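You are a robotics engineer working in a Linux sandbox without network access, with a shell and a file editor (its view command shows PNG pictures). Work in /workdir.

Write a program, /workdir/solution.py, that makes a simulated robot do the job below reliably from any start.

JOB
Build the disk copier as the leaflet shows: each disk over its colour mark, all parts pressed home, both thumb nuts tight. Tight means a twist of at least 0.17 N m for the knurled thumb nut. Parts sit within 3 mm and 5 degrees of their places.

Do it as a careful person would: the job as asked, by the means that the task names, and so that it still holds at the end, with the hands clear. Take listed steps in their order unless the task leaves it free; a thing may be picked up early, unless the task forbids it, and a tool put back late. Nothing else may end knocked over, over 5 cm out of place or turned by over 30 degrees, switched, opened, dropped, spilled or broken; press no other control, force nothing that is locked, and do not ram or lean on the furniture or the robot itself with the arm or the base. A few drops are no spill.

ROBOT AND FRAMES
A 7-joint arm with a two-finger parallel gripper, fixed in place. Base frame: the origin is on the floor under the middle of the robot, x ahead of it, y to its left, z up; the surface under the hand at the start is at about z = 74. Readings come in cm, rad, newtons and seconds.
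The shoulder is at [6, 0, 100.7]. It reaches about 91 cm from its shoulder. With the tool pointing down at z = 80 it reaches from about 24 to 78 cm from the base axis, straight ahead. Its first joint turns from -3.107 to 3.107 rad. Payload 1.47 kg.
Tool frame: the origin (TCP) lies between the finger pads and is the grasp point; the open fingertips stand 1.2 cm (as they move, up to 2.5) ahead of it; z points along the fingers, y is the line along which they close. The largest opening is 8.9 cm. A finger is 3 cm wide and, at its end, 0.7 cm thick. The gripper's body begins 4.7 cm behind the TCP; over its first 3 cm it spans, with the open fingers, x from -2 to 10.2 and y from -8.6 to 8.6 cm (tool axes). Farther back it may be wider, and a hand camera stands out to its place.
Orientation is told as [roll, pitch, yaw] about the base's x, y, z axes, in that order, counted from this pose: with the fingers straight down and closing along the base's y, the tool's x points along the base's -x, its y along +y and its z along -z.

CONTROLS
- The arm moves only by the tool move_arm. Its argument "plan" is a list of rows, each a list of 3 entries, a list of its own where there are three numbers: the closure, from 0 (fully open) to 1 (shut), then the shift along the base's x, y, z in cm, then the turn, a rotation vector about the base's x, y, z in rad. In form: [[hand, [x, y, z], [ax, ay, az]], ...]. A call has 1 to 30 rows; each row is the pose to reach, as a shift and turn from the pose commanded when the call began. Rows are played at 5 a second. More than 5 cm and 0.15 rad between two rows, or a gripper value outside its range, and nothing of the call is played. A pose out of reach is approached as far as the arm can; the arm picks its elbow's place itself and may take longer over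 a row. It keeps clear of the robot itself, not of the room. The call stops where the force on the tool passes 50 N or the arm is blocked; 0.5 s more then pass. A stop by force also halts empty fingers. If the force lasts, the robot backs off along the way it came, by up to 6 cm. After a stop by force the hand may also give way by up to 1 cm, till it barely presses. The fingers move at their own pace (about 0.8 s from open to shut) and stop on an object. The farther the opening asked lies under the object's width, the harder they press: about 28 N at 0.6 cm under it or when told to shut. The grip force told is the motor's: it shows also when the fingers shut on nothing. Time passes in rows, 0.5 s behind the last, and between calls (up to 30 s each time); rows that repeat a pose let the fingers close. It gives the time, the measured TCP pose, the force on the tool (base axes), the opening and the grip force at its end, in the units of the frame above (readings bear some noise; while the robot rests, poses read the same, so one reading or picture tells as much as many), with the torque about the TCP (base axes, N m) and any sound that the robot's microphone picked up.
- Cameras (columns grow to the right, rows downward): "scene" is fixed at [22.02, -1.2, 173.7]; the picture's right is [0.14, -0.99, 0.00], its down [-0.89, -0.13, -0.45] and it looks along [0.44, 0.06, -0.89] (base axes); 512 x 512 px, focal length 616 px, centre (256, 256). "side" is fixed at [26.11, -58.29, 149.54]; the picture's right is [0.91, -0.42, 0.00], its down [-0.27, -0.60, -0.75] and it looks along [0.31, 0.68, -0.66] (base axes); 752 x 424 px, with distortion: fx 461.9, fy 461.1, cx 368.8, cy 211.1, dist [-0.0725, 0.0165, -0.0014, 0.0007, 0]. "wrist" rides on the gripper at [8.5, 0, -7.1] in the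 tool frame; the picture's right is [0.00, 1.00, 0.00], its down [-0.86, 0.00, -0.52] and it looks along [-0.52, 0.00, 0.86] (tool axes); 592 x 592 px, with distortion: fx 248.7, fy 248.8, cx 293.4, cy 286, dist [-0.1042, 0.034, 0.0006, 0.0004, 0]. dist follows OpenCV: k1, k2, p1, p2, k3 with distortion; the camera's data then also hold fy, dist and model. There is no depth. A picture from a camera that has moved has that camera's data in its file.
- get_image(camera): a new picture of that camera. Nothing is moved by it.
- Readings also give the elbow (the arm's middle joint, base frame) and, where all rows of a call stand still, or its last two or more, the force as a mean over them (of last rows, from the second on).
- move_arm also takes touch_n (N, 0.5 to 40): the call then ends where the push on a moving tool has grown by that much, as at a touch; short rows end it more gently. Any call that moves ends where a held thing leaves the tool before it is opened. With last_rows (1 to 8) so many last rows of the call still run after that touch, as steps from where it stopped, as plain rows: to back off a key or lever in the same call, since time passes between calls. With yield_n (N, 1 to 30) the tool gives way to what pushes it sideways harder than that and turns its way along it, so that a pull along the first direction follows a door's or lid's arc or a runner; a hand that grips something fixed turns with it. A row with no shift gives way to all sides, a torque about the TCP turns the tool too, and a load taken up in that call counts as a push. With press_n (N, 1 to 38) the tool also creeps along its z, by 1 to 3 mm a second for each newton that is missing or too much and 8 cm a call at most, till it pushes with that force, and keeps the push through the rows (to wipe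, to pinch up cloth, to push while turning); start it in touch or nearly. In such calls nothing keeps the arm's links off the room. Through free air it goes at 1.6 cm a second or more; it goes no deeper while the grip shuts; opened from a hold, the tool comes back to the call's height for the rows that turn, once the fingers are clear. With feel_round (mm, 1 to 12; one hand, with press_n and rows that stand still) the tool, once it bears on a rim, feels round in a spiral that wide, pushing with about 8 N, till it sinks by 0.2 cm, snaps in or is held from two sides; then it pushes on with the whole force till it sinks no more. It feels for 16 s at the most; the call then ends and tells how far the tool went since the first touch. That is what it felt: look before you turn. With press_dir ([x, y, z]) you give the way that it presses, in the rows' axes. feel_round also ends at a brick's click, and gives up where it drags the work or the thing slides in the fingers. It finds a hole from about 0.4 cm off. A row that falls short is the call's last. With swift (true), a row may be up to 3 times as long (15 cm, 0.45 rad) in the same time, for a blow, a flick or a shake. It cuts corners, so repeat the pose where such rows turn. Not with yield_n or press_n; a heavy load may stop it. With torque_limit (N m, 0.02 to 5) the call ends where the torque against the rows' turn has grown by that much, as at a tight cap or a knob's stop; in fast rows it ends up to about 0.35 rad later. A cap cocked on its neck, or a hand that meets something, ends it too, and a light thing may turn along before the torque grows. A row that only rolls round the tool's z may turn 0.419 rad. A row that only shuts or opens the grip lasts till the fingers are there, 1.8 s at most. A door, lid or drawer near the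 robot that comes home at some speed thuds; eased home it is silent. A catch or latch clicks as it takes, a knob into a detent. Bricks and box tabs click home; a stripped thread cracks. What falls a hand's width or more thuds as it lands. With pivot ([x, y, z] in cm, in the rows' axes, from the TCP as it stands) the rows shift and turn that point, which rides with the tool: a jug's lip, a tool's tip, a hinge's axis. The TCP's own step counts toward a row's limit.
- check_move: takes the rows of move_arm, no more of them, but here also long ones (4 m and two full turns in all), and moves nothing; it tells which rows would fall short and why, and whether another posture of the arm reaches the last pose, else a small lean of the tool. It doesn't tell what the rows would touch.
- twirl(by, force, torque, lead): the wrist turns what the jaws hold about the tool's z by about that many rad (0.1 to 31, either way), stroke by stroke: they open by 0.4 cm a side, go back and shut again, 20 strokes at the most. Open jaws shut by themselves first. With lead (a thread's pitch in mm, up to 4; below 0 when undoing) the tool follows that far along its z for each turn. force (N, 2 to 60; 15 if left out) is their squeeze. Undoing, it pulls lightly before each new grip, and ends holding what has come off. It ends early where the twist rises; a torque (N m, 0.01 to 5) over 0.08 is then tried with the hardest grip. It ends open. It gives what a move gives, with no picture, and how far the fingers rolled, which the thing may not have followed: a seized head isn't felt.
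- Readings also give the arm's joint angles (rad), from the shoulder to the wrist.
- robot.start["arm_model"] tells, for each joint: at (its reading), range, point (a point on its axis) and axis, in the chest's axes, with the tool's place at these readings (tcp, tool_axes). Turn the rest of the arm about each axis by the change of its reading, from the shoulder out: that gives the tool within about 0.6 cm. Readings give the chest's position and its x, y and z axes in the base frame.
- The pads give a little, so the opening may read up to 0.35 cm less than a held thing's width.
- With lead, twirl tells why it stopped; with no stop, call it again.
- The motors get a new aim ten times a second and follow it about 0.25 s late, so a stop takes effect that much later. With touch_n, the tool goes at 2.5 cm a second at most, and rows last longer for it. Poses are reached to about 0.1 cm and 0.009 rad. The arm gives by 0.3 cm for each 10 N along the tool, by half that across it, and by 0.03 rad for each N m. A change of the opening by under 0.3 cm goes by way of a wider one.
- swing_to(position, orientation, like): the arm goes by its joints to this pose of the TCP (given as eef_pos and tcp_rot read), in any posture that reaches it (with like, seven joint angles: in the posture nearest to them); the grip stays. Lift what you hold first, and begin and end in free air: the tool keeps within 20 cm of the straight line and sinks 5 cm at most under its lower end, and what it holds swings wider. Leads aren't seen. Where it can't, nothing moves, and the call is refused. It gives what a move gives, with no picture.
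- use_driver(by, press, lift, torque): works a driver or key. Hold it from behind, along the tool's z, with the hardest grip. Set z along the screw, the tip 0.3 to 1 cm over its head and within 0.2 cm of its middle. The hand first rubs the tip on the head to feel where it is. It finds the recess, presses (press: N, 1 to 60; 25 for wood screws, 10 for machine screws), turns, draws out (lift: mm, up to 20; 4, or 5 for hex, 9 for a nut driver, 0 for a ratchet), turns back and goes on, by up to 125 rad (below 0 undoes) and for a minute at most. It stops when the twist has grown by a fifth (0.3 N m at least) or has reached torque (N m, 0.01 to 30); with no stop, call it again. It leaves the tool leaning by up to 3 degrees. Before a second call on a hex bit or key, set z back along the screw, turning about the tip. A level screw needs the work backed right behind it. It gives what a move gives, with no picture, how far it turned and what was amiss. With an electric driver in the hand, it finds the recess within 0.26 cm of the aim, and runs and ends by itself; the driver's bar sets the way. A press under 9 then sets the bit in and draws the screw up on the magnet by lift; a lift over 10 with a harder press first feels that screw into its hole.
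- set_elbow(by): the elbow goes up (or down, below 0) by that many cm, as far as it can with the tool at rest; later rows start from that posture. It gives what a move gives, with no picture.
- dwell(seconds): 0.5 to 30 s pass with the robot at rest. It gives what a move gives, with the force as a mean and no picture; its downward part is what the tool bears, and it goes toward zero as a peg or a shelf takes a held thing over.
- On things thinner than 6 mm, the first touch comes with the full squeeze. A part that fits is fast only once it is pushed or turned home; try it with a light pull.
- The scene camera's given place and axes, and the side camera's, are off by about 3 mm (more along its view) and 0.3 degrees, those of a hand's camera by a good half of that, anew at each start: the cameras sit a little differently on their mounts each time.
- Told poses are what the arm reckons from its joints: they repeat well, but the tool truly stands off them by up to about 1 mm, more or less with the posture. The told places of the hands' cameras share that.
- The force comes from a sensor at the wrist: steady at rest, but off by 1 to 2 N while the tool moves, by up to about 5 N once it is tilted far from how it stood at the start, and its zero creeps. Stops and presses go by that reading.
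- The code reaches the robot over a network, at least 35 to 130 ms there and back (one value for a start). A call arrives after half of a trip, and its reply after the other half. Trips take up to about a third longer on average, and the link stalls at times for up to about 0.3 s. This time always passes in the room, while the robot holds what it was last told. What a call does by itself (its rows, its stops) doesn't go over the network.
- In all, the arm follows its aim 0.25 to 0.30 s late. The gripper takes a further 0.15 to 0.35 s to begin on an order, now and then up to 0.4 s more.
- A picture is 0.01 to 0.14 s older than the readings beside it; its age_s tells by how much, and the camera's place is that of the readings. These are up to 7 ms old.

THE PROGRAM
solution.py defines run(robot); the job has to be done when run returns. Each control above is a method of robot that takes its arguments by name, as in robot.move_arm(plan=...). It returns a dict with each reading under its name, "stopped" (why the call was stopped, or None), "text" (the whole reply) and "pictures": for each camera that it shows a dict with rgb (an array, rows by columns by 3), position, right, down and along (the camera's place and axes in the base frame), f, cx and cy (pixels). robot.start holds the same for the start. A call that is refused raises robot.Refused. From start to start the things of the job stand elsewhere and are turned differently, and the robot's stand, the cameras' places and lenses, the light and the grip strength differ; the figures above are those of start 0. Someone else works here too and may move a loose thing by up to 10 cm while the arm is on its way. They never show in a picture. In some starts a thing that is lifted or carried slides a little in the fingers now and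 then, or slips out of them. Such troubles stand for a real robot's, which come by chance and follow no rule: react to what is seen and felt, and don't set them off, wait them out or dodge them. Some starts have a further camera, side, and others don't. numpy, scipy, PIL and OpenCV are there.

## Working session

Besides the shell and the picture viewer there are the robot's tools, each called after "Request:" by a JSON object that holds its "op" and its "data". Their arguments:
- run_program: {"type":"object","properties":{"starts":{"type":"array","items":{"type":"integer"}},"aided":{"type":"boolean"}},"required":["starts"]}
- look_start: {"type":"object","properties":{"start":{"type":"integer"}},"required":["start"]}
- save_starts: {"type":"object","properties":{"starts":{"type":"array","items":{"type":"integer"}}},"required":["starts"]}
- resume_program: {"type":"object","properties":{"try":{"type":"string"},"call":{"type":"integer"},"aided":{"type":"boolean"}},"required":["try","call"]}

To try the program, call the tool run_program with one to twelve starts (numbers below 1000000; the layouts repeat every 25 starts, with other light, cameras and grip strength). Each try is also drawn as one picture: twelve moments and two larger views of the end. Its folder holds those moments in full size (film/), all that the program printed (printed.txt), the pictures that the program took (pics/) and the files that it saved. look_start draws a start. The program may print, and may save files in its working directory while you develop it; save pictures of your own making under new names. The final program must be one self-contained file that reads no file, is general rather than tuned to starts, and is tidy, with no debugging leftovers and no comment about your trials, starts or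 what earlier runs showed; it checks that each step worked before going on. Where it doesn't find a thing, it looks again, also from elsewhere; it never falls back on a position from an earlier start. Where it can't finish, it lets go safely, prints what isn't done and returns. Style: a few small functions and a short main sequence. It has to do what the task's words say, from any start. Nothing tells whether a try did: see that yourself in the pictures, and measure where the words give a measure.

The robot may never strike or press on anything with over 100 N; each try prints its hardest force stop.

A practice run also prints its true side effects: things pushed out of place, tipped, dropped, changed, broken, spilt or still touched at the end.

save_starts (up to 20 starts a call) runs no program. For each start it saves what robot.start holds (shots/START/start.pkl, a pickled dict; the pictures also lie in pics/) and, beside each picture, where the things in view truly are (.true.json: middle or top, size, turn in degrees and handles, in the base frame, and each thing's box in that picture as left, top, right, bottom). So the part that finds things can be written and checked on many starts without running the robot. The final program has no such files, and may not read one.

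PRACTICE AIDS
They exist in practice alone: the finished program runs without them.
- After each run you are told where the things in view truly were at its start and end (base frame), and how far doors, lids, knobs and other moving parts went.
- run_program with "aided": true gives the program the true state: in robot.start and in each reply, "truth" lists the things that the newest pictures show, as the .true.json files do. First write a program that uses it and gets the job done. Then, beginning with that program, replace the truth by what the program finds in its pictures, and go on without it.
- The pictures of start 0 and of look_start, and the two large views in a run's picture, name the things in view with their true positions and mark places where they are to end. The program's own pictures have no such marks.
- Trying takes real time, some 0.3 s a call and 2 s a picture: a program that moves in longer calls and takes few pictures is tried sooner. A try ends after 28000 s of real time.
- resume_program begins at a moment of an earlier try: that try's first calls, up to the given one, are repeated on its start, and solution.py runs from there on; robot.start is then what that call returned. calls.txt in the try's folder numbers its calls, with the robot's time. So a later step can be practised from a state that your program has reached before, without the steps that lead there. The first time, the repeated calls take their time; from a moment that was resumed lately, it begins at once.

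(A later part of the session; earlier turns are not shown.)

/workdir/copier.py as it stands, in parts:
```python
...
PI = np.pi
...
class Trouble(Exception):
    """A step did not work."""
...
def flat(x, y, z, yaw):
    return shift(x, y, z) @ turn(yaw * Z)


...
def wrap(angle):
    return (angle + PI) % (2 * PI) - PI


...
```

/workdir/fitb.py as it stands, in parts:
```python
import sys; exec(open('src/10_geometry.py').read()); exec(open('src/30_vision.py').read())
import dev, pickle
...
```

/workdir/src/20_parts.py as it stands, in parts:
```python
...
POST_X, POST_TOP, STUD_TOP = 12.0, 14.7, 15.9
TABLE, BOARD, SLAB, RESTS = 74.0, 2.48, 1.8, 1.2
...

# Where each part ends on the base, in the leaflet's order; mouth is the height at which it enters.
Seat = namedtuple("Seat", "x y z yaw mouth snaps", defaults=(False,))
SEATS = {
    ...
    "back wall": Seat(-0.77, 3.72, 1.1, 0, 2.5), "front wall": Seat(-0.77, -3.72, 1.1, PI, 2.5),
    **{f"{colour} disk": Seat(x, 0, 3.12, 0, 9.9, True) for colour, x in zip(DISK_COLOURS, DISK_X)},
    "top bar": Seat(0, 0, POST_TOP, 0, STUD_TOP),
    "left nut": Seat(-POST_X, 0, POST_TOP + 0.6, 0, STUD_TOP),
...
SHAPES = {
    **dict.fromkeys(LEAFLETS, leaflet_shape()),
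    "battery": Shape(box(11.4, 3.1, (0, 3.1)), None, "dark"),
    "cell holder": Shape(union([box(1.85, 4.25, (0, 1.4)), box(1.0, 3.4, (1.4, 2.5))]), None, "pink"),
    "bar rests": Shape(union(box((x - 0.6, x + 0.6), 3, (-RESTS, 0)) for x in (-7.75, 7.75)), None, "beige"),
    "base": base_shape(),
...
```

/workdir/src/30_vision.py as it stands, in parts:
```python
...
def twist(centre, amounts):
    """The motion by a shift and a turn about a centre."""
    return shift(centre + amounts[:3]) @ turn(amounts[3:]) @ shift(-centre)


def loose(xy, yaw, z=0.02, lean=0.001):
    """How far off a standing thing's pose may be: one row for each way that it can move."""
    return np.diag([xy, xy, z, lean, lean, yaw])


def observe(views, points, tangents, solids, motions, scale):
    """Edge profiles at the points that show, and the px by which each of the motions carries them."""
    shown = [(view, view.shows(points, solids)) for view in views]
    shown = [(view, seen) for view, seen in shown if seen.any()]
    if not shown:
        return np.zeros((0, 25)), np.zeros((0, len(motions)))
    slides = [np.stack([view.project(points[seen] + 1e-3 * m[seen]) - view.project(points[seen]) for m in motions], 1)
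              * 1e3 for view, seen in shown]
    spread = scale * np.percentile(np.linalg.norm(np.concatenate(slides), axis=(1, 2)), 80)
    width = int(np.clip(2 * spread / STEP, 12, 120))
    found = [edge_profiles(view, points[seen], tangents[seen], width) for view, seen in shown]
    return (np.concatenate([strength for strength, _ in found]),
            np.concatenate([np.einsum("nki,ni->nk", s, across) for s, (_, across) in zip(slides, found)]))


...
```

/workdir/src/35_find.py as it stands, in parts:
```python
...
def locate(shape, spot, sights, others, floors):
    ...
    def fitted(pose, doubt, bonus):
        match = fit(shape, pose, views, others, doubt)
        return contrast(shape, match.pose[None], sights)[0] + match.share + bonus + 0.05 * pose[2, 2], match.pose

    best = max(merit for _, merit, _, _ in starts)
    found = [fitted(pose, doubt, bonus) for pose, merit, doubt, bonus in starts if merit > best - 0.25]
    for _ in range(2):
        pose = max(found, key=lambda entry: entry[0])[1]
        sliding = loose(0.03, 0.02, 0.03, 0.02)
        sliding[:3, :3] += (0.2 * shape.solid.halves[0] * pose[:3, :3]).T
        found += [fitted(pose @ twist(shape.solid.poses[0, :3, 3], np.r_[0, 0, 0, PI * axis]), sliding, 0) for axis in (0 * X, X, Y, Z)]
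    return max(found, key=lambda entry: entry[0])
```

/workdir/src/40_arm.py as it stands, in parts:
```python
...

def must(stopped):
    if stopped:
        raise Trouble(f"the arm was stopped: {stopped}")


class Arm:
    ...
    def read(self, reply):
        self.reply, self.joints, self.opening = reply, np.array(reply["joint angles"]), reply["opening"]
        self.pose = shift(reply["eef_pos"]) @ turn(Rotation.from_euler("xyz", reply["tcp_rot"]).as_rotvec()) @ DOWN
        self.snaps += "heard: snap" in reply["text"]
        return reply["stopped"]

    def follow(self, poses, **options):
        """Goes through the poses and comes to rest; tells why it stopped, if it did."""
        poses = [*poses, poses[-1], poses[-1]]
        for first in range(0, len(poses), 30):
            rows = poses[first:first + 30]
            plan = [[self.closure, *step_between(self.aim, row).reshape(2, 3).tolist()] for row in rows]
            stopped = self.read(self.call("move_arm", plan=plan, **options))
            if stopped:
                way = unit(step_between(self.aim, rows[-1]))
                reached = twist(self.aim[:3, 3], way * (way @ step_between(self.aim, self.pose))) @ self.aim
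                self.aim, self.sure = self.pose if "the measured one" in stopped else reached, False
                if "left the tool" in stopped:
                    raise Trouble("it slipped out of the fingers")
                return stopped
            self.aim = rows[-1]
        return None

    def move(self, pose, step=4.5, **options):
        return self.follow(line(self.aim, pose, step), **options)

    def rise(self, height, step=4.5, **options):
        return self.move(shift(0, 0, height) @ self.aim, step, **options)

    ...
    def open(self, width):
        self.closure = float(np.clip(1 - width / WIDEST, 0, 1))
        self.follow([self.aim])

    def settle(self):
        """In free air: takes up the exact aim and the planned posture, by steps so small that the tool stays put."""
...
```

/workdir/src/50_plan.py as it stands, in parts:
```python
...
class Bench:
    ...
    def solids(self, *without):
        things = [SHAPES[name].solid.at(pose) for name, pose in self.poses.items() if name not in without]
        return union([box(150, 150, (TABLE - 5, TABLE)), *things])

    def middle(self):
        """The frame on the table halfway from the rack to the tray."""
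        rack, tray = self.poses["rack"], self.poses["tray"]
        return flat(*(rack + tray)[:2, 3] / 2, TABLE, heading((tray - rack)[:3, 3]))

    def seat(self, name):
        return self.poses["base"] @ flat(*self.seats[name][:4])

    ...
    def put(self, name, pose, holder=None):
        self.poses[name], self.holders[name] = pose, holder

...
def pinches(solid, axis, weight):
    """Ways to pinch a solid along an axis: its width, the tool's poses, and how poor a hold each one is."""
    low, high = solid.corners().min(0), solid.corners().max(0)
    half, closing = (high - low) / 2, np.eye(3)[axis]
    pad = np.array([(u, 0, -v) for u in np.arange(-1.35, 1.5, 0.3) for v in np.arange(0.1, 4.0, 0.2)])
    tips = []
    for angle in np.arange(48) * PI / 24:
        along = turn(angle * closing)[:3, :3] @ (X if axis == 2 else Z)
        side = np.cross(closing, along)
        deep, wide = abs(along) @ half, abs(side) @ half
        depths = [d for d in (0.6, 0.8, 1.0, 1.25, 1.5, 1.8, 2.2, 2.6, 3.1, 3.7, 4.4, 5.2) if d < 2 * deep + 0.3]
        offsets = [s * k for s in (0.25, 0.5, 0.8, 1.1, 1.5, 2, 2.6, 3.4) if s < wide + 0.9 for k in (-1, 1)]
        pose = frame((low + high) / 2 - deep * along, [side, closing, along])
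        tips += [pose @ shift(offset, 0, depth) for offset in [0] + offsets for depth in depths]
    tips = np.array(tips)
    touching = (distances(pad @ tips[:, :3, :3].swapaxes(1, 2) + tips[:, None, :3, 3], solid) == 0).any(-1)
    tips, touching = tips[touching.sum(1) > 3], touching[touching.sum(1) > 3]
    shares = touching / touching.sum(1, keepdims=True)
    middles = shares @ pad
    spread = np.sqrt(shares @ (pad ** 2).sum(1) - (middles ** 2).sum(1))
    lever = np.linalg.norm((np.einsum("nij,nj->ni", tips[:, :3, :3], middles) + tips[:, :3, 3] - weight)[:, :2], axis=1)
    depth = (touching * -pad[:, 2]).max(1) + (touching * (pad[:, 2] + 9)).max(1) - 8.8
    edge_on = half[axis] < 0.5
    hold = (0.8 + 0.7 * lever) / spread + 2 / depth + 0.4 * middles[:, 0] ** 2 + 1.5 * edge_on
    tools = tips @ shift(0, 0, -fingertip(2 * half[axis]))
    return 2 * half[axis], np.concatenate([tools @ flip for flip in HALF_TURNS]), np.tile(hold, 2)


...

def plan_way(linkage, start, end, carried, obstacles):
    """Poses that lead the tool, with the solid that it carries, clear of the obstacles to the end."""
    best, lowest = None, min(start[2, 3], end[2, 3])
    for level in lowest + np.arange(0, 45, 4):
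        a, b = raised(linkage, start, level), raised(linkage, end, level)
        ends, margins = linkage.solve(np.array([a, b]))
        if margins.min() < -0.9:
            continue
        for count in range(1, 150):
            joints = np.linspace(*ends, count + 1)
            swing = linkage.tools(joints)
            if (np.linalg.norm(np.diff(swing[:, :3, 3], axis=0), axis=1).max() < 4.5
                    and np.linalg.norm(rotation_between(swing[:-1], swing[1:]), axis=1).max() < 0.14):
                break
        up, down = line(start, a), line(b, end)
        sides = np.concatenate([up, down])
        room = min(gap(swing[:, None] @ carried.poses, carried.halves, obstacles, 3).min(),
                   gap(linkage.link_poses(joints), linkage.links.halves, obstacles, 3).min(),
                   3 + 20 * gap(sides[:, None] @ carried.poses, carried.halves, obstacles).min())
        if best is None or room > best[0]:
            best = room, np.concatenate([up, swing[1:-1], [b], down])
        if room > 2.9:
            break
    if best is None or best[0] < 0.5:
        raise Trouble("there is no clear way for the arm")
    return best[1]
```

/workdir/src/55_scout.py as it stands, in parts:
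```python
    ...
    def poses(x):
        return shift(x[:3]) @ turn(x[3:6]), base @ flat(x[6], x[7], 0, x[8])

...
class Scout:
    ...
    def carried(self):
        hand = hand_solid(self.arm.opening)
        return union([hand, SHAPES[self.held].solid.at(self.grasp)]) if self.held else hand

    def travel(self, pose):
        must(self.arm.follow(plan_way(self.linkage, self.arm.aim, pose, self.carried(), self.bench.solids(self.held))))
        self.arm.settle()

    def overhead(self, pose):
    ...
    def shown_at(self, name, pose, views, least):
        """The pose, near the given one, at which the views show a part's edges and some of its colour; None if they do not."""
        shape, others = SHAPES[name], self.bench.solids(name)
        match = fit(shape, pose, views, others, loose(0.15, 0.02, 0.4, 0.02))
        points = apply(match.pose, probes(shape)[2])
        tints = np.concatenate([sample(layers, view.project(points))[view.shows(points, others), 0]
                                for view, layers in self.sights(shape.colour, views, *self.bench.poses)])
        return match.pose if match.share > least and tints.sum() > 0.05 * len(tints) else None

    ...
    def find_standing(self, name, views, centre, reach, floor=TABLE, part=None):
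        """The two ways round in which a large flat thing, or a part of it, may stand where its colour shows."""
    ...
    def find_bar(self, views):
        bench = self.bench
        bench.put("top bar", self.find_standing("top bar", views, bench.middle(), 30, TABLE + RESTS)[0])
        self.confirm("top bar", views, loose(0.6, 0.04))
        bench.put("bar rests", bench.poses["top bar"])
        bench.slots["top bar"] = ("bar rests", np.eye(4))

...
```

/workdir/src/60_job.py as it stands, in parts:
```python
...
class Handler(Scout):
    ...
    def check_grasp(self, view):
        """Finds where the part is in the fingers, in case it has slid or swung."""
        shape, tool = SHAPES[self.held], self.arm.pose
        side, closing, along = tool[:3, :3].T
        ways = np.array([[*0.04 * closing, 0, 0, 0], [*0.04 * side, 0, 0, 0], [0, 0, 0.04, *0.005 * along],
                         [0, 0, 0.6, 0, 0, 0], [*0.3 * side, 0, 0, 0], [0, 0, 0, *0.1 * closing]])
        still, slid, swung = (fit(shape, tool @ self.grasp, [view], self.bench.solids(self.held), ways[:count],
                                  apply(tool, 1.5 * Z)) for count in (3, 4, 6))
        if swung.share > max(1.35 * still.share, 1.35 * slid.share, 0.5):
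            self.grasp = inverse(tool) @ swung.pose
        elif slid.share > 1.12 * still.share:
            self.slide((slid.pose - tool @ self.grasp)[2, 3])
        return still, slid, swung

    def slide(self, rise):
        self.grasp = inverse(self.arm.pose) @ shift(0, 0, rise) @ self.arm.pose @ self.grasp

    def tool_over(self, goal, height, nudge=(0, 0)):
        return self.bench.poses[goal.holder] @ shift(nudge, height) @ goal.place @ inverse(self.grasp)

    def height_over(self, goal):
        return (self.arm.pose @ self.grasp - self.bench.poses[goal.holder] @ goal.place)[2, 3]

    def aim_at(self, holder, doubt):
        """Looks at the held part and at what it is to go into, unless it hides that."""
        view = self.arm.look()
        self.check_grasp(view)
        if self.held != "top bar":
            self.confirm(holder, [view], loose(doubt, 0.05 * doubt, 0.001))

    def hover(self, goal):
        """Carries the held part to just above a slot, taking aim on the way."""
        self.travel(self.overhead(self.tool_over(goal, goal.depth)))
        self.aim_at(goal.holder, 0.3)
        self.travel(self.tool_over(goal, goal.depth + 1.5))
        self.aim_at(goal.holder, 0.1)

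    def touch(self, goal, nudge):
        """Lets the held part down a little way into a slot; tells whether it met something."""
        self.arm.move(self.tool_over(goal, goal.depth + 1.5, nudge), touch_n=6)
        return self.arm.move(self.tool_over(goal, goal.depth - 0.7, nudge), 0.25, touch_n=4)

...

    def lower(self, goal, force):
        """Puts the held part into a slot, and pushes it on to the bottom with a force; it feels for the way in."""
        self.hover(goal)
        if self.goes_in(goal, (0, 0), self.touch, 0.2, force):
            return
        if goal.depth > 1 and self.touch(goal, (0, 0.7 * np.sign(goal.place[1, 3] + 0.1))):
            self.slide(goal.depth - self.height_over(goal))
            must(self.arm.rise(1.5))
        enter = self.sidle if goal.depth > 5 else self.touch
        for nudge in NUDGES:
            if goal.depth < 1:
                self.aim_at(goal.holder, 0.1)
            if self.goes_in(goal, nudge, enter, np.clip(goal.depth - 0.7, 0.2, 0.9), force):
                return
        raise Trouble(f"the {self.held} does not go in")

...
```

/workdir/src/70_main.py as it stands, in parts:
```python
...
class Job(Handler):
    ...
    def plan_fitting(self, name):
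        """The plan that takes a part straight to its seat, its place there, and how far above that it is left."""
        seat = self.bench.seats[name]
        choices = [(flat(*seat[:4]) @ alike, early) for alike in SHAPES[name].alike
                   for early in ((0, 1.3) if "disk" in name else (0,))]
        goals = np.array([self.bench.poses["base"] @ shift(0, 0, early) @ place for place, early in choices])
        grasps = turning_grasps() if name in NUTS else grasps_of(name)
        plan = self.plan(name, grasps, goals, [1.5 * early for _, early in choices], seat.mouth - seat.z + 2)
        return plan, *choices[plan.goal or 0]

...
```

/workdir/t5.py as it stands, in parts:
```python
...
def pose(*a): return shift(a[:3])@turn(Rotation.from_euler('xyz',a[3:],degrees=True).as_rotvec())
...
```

```bash
cd /workdir && cp -r src src_old_0630 && python3 - <<'E'
import re
def sub(f,a,b,n=1):
    f='src/'+f; s=open(f).read(); assert s.count(a)>=1,(f,a); assert n!=1 or s.count(a)==1,(f,a,s.count(a)); open(f,'w').write(s.replace(a,b))
# arm
sub('40_arm.py','''def must(stopped):''','''OUT_OF_REACH = "out of reach"


def must(stopped):''')
sub('40_arm.py','''        return reply["stopped"]

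    def follow''','''        return reply["stopped"] or (OUT_OF_REACH if OUT_OF_REACH in reply["text"] else None)

    def follow''')
sub('40_arm.py','''self.pose if "the measured one" in stopped else reached, False''','''reached if "pose now lies on" in stopped else self.pose, False''')
sub('50_plan.py','''def plan_way(linkage, start, end, carried, obstacles):
    """Poses that lead the tool, with the solid that it carries, clear of the obstacles to the end."""''','''def plan_way(linkage, start, wrist, end, carried, obstacles):
    """Poses that lead the tool, with the solid that it carries, clear of the obstacles to the end; wrist: the last joint now."""''')
sub('50_plan.py','''            continue
        for count in range(1, 150):''','''            continue
        ends[0, 6] = wrist + wrap(ends[0, 6] - wrist)
        for count in range(1, 150):''')
sub('55_scout.py','''        must(self.arm.follow(plan_way(self.linkage, self.arm.aim, pose, self.carried(), self.bench.solids(self.held))))
        self.arm.settle()
''','''        """Goes to a pose through free air; where the arm falls short, it goes on from a better posture."""
        arm = self.arm
        for _ in range(3):
            stopped = arm.follow(plan_way(self.linkage, arm.aim, arm.joints[6], pose, self.carried(), self.bench.solids(self.held)))
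            must(stopped != OUT_OF_REACH and stopped)
            arm.settle()
            if not stopped:
                break
        must(stopped)
''')
# sliding doubt
sub('30_vision.py','''def observe(views''','''def sliding(shape, pose, share, least):
    """How far off a part may be that can have slid along each of its sides, by a share of its size."""
    doubt = loose(0, 0.02, 0, 0.02)
    doubt[:3, :3] = (np.maximum(share * shape.solid.halves[0], least) * pose[:3, :3]).T
    return doubt


def observe(views''')
sub('35_find.py','''        sliding = loose(0.03, 0.02, 0.03, 0.02)
        sliding[:3, :3] += (0.2 * shape.solid.halves[0] * pose[:3, :3]).T
        found += [fitted(pose @ twist(shape.solid.poses[0, :3, 3], np.r_[0, 0, 0, PI * axis]), sliding, 0) for axis in (0 * X, X, Y, Z)]''','''        found += [fitted(pose @ twist(shape.solid.poses[0, :3, 3], np.r_[0, 0, 0, PI * axis]), sliding(shape, pose, 0.2, 0.1), 0)
                  for axis in (0 * X, X, Y, Z)]''')
sub('55_scout.py','''others, loose(0.15, 0.02, 0.4, 0.02))''','''others, sliding(shape, pose, 0.1, (0.15, 0.15, 0.4)))''')
sub('55_scout.py','''        bench.put("top bar", self.find_standing("top bar", views, bench.middle(), 30, TABLE + RESTS)[0])''','''        bench.put("top bar", self.find_standing("top bar", views, bench.middle(), 30, TABLE + RESTS)[0], "bar rests")''')
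# grasps
sub('50_plan.py','''if d < 2 * deep + 0.3]''','''if d < 2 * deep + 0.7]''')
sub('50_plan.py','''    depth = (touching * -pad[:, 2]).max(1) + (touching * (pad[:, 2] + 9)).max(1) - 8.8
''','''    depth = (touching * -pad[:, 2]).max(1) + 0.1
    length = depth + (touching * (pad[:, 2] + 9)).max(1) - 8.9
''')
sub('50_plan.py','''+ 2 / depth +''','''+ 1 / depth + 1 / length +''')
sub('70_main.py','''        choices = [(flat(*seat[:4]) @ alike, early) for alike in SHAPES[name].alike
                   for early in ((0, 1.3) if "disk" in name else (0,))]''','''        choices = [(flat(*seat[:4]) @ alike, early) for alike in SHAPES[name].alike for early in sorted({0, seat.glides})]''')
sub('70_main.py','''[1.5 * early for _, early in choices]''','''[early for _, early in choices]''')
sub('20_parts.py','''# Where each part ends on the base, in the leaflet's order; mouth is the height at which it enters.
Seat = namedtuple("Seat", "x y z yaw mouth snaps", defaults=(False,))''','''# Where each part ends on the base, in the leaflet's order; mouth is the height at which it enters, and glides
# is how far above its seat it may be left to its guides where the fingers have no room farther down.
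Seat = namedtuple("Seat", "x y z yaw mouth snaps glides", defaults=(False, 0))''')
sub('20_parts.py','''3.12, 0, 9.9, True)''','''3.12, 0, 9.9, True, 1.3)''')
sub('20_parts.py','''Seat(0, 0, POST_TOP, 0, STUD_TOP)''','''Seat(0, 0, POST_TOP, 0, STUD_TOP, False, 0.6)''')
# in hand
sub('60_job.py','''        if swung.share > max(1.35''','''        if max(still.share, slid.share, swung.share) < 0.34 and still.count:
            raise Trouble(f"the {self.held} does not show in the fingers as it should")
        if swung.share > max(1.35''')
sub('60_job.py','''        self.travel(self.tool_over(goal, goal.depth + 1.5))
        self.aim_at(goal.holder, 0.1)

    def touch(self, goal, nudge):
        """Lets the held part down a little way into a slot; tells whether it met something."""
        self.arm.move(self.tool_over(goal, goal.depth + 1.5, nudge), touch_n=6)
''','''        self.travel(self.tool_over(goal, goal.depth + 3.5))
        if self.arm.move(self.tool_over(goal, goal.depth + 1.5), 0.5, touch_n=6):
            must(self.arm.rise(1.5))
        self.aim_at(goal.holder, 0.1)

    def touch(self, goal, nudge, start=1.5):
        """Lets the held part down a little way into a slot; tells whether it met something."""
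        self.arm.move(self.tool_over(goal, goal.depth + start, nudge), touch_n=6)
''')
sub('60_job.py','''        if goal.depth > 1 and self.touch(goal, (0, 0.7 * np.sign(goal.place[1, 3] + 0.1))):
            self.slide(goal.depth - self.height_over(goal))
            must(self.arm.rise(1.5))
''','''        if goal.depth > 1:
            self.feel_slide(goal)
''')
sub('60_job.py','''    def lower(self, goal, force):''','''    def feel_slide(self, goal):
        """Touches the held part down beside its slot, to learn how far it has slid in the fingers."""
        must(self.arm.rise(2.5, 1.5))
        if self.touch(goal, (0, 0.7 * np.sign(goal.place[1, 3] + 0.1)), 4):
            self.slide(goal.depth - self.height_over(goal))
            must(self.arm.rise(1.5))

    def lower(self, goal, force):''')
E
./build.sh; grep -h -o "stopped in row [0-9]*: .*" runs/026_start404/log.txt | cut -d: -f2- | sort | uniq -c | head; grep -rh "lies on" runs/026_start404/*.txt | head -2 | cut -c1-400; grep -l "lies on" runs/0*/*.txt | head -3
```

```text
      8  touch the
     13  touch the 
runs/007_start0/log.txt
runs/008_start7/log.txt
```

```bash
cd /workdir && ls && cat build.sh && wc -l src/* && grep -h "lies on" runs/007_start0/log.txt | head -3; ls runs | tail -20
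```

```text
__pycache__
b0.pkl
ba.py
build.sh
cal0.pkl
copier.py
dev.py
dev_exec.py
dm.py
drops.py
dv.py
dx.py
ev.sh
ex.py
fd.py
fitb.py
full.py
ih.py
j0.pkl
jf.py
lg.sh
m0.py
ov.py
pics
runs
shots
solution.py
src
src_old_0000
src_old_0230
src_old_0430
src_old_0630
src_old_2132
st.py
start0
sv.py
t1.py
t10.py
t11.py
t12.py
t2.py
t20.py
t21.py
t22.py
t23.py
t24.py
t25.py
t26.py
t27.py
t27m.py
t28.py
t29.py
t3.py
t30.py
t31.py
t32.py
t33.py
t34.py
t35.py
t4.py
t40.py
t41.py
t42.py
t43.py
t44.py
t45.py
t46.py
t47.py
t48.py
t5.py
t50.py
t51.py
t52.py
t53.py
t54.py
t55.py
t56.py
t57.py
t58.py
t6.py
t7.py
t8.py
t9.py
tr.py
tw.py
v
#!/bin/sh
cd /workdir; cat src/[0-9]*.py > copier.py
  159 src/10_geometry.py
  191 src/20_parts.py
  181 src/30_vision.py
  178 src/35_find.py
  147 src/40_arm.py
  240 src/50_plan.py
  316 src/55_scout.py
  209 src/60_job.py
  138 src/70_main.py
 1759 total
touch 36.4 [39.98, -14.99, 76.44] [0.002, -0.002, 3.14] F [0.0, -0.2, 0.4] T [0.03, 0.02, 0.01] o 0.0 23.0 stopped in row 10: the force on the tool changed by as much as was asked; the commanded pose now lies on the row's line, as far along as the tool got ["stopped in row 10: the force on the tool changed by as much as was asked; the commanded pose now lies on the row's line, as far along as the tool got"]
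touch 15 40.6 [40.01, -15.05, 76.43] [0.0, -0.002, 3.14] F [-0.5, -0.1, 1.3] T [0.01, -0.04, 0.0] o 0.0 22.7 stopped in row 5: the force on the tool changed by as much as was asked; the commanded pose now lies on the row's line, as far along as the tool got ["stopped in row 5: the force on the tool changed by as much as was asked; the commanded pose now lies on the row's line, as far along as the tool got"]
touch 52.3 [39.92, -15.02, 76.49] [0.002, -0.002, 3.14] F [-0.2, -0.3, 0.5] T [0.05, -0.02, 0.0] o 0.8 0.2 stopped in row 4: the force on the tool changed by as much as was asked; the commanded pose now lies on the row's line, as far along as the tool got ["stopped in row 4: the force on the tool changed by as much as was asked; the commanded pose now lies on the row's line, as far along as the tool got"]
024_start335
024_start343
024_start346
024_start348
025_start326
025_start327
025_start328
025_start333
025_start335
025_start343
025_start346
025_start348
026_start404
026_start407
026_start412
026_start413
026_start414
026_start419
026_start420
026_start422
```

```bash
cd /workdir && cat src/40_arm.py && cat dv.py && cat full.py
```

```text
# ---------------------------------------------------------------- the arm

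class Linkage:
    """The arm's kinematics, for many postures at once."""

    def __init__(self, start):
        model, chest = start["arm_model"], frame(start["chest position"], start["chest axes"])
        self.zero, self.limits = np.array(model["at"]), np.array(model["range"])
        self.points, self.axes = apply(chest, model["point"]), unit(np.array(model["axis"]) @ chest[:3, :3].T)
        self.tool = chest @ frame(model["tcp"], model["tool_axes"])
        pitch = self.axes[5]
        fore, wrist = (frame(self.points[5], [np.cross(pitch, along), pitch, along]) for along in self.axes[[4, 6]])
        self.links = union([box(5, 8, (-18, 5)).at(fore), box(8, 12, (-40, -14)).at(fore),
                            box((-12.2, 4.5), 5, (-6, 8)).at(wrist)])
        self.carriers = [4, 4, 5]

    def motions(self, joints):
        """How each link has moved since the start."""
        turns = Rotation.from_rotvec(((joints - self.zero)[..., None] * self.axes).reshape(-1, 3))
        steps = np.tile(np.eye(4), (len(joints), 7, 1, 1))
        steps[..., :3, :3] = turns.as_matrix().reshape(-1, 7, 3, 3)
        steps[..., :3, 3] = self.points - np.einsum("njab,jb->nja", steps[..., :3, :3], self.points)
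        for j in range(1, 7):
            steps[:, j] = steps[:, j - 1] @ steps[:, j]
        return steps

    def tools(self, joints):
        return self.motions(joints)[:, -1] @ self.tool

    def link_poses(self, joints):
        return self.motions(joints)[:, self.carriers] @ self.links.poses

    def solve(self, poses):
        """Postures with the elbow up for the tool's poses, and their margin to the limits (below 0: none)."""
        joints = np.tile([0, 0.5, 0, 1.4, 0, 1.2, 0.0], (len(poses), 1))
        joints[:, 0] = heading(poses[:, :3, 3] - 25 * poses[:, :3, 2] - self.points[0])
        joints[:, 6] = joints[:, 0] - heading(poses[:, :3, 0])
        for _ in range(10):
            motions = self.motions(joints)
            tools = motions[:, -1] @ self.tool
            axes = np.einsum("njab,jb->nja", motions[..., :3, :3], self.axes)
            points = np.einsum("njab,jb->nja", motions[..., :3, :3], self.points) + motions[..., :3, 3]
            slopes = np.concatenate([np.cross(axes, tools[:, None, :3, 3] - points) / 30, axes], axis=2)
            slopes[:, 2] = 0
            error = np.c_[(poses - tools)[:, :3, 3] / 30, rotation_between(tools, poses)]
            step = slopes @ np.linalg.solve(slopes.swapaxes(1, 2) @ slopes + 1e-3 * np.eye(6), error[..., None])
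            joints += np.clip(step[..., 0], -0.5, 0.5)
            joints[:, 3] = np.maximum(joints[:, 3], 0.55)
        joints[:, 6] = wrap(joints[:, 6])
        margins = np.c_[joints - self.limits[:, 0], self.limits[:, 1] - joints,
                        joints[:, 3] - 0.62, joints[:, 5] - 0.15, 1.9 - abs(joints[:, 4])]
        return joints, np.where(np.linalg.norm(error, axis=1) < 0.003, margins.min(1), -1)


def line(start, end, step=4.5):
    """The poses on the straight way from one pose to another."""
    way = step_between(start, end)
    count = int(max(np.linalg.norm(way[:3]) / step, np.linalg.norm(way[3:]) / 0.14)) + 1
    return np.array([twist(start[:3, 3], way * k / count) @ start for k in range(1, count + 1)])


OUT_OF_REACH = "out of reach"


def must(stopped):
    if stopped:
        raise Trouble(f"the arm was stopped: {stopped}")


class Arm:
    """The robot's controls, in terms of tool poses; aim is the pose last commanded."""

    def __init__(self, robot):
        self.robot, self.linkage = robot, Linkage(robot.start)
        self.closure, self.mount, self.snaps = 0.0, np.eye(4), 0
        self.read(robot.start)
        self.aim, self.sure = self.pose, False

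    def call(self, control, **arguments):
        try:
            return getattr(self.robot, control)(**arguments)
        except self.robot.Refused as refusal:
            raise Trouble(f"the robot refused: {refusal}") from refusal

    def read(self, reply):
        self.reply, self.joints, self.opening = reply, np.array(reply["joint angles"]), reply["opening"]
        self.pose = shift(reply["eef_pos"]) @ turn(Rotation.from_euler("xyz", reply["tcp_rot"]).as_rotvec()) @ DOWN
        self.snaps += "heard: snap" in reply["text"]
        return reply["stopped"] or (OUT_OF_REACH if OUT_OF_REACH in reply["text"] else None)

    def follow(self, poses, **options):
        """Goes through the poses and comes to rest; tells why it stopped, if it did."""
        poses = [*poses, poses[-1], poses[-1]]
        for first in range(0, len(poses), 30):
            rows = poses[first:first + 30]
            plan = [[self.closure, *step_between(self.aim, row).reshape(2, 3).tolist()] for row in rows]
            stopped = self.read(self.call("move_arm", plan=plan, **options))
            if stopped:
                way = unit(step_between(self.aim, rows[-1]))
                reached = twist(self.aim[:3, 3], way * (way @ step_between(self.aim, self.pose))) @ self.aim
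                self.aim, self.sure = reached if "pose now lies on" in stopped else self.pose, False
                if "left the tool" in stopped:
                    raise Trouble("it slipped out of the fingers")
                return stopped
            self.aim = rows[-1]
        return None

    def move(self, pose, step=4.5, **options):
        return self.follow(line(self.aim, pose, step), **options)

    def rise(self, height, step=4.5, **options):
        return self.move(shift(0, 0, height) @ self.aim, step, **options)

    def twirl(self, angle, **options):
        stopped = self.read(self.call("twirl", by=angle, **options))
        self.aim, self.sure, self.closure = self.pose, False, 1 - self.opening / WIDEST
        return stopped

    def open(self, width):
        self.closure = float(np.clip(1 - width / WIDEST, 0, 1))
        self.follow([self.aim])

    def settle(self):
        """In free air: takes up the exact aim and the planned posture, by steps so small that the tool stays put."""
        planned = self.linkage.solve(self.aim[None])[0][0]
        angles = Rotation.from_matrix((self.aim @ DOWN)[:3, :3]).as_euler("xyz")
        for _ in range(4):
            off = abs(planned - self.joints).max()
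            if self.sure and off < 0.15:
                return
            like = self.joints + (planned - self.joints) * 0.3 / max(off, 0.3)
            try:
                reply = self.robot.swing_to(position=self.aim[:3, 3].tolist(), orientation=angles.tolist(), like=like.tolist())
            except self.robot.Refused:
                return
            if self.read(reply):
                self.aim, self.sure = self.pose, False
                must(reply["stopped"])
            self.sure = True

    def look(self):
        """A picture of the hand's camera."""
        hand = hand_solid(self.opening)
        picture = self.call("get_image", camera="wrist")["pictures"]["wrist"]
        return View(picture, Boxes(hand.poses[:-2], hand.halves[:-2]).at(self.pose)).correct(self.mount)


"""dev: logging robot proxy"""
import sys,time,numpy as np
STD=('time_s','eef_pos','tcp_rot','contact_force','ft_torque','opening','grasp_force','joint angles','elbow','chest position','chest axes','mean force')
class Log:
    def __init__(s,robot):
        s.r=robot; s.start=robot.start; s.Refused=robot.Refused; s.n=0; s.f=open('log.txt','w'); s.truth=robot.start.get('truth')
    def hook(s,t): pass
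    def say(s,*a): print(*a,file=s.f,flush=True)
    def __getattr__(s,name):
        def call(**kw):
            r=getattr(s.r,name)(**kw); s.n+=1
            if r.get('truth'): s.truth=r['truth']; s.hook(s.truth)
            if name=='get_image': s.say(f'  #{s.n} pic',kw['camera']); return r
            extra=[l for l in r['text'].split('\n') if l.strip() and l.split(':')[0] not in STD and not l.startswith('joints allow')]
            k={a:b for a,b in kw.items() if a not in('plan','position','orientation','like')}
            if 'plan' in kw: k['n']=len(kw['plan']); k['d']=np.round(kw['plan'][-1][1],2).tolist()
            s.say(f'  #{s.n}',name,k,'t',r.get('time_s'),r.get('eef_pos'),'F',r.get('contact_force'),'M',r.get('ft_torque'),'o',r.get('opening'),r.get('grasp_force'),*(['J',r.get('joint angles')] if name!='move_arm' or k.get('n',0)>12 and 'touch_n' not in k else []),*[e[:260].replace('the force on the tool changed by as much as was asked; the commanded pose now lies on','touch')[:(28 if 'changed by as much' in e and 'touch_n' in kw else 400)] for e in extra])
            return r
        return call
import sys; sys.path.insert(0,'/workdir')
from dx import *
def main(R,say):
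    copier.Job=J; copier.ATTEMPTS=4; copier.run(R)
run=runner(main)
```

```bash
cd /workdir && cat runs/02[0-6]_*/log.txt | grep -o "stopped[^']*" | sed 's/[0-9.-]\+/N/g' | cut -c1-230 | sort | uniq -c | sort -rn | head -30; echo; cat runs/0[12]*/log.txt | grep -i "out of reach" | sed 's/.*\] o//' | sed 's/[0-9.-]\+/N/g' | cut -c1-330 | sort | uniq -c | sort -rn | head -20
```

```text
    813 stopped in row N: touch the 
    239 stopped in row N: touch the
     84 stopped: the twist at the wrist rose to the torque asked for
     21 stopped in row N: the held thing left the tool; the commanded pose is now the measured one
      6 stopped: the grip shut on nothing
      3 stopped: the jaws are shut, and hold nothing
      3 stopped: the arm has no room for the strokes
      2 stopped: the force on the tool passed its limit at N N (the readings are from after the stop); the commanded pose is now the measured one
      1 stopped: the force on the tool passed its limit at N N (the readings are from after the stop); the commanded pose is now the measured oneN

     67  N N out of reach, approached as far as the arm can: row N (row N: the arm is stretched; short by N cm and N rad)
     10  N N out of reach, approached as far as the arm can: row N (row N: the arm is stretched; short by N cm and N rad) heard: thud
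      4 ut of reach, approached as far as the arm can: row N (row N: joint N at its end (N is at the shoulder); short by N cm and N rad)
      2 ut of reach, approached as far as the arm can: row N (row N: joint N, N at its end (N is at the shoulder); short by N cm and N rad)
      1 ut of reach, approached as far as the arm can: row N (row N: the arm would meet the robot's body; short by N cm and N rad)
      1  N N out of reach, approached as far as the arm can: row N (row N: the arm would meet the robot's body; short by N cm and N rad) stops so far: N, the hardest at N N
      1  N N out of reach, approached as far as the arm can: row N (row N: the arm would meet the robot's body; short by N cm and N rad)
      1  N N out of reach, approached as far as the arm can: row N (row N: joint N, N at its end (N is at the shoulder); short by N cm and N rad)
```

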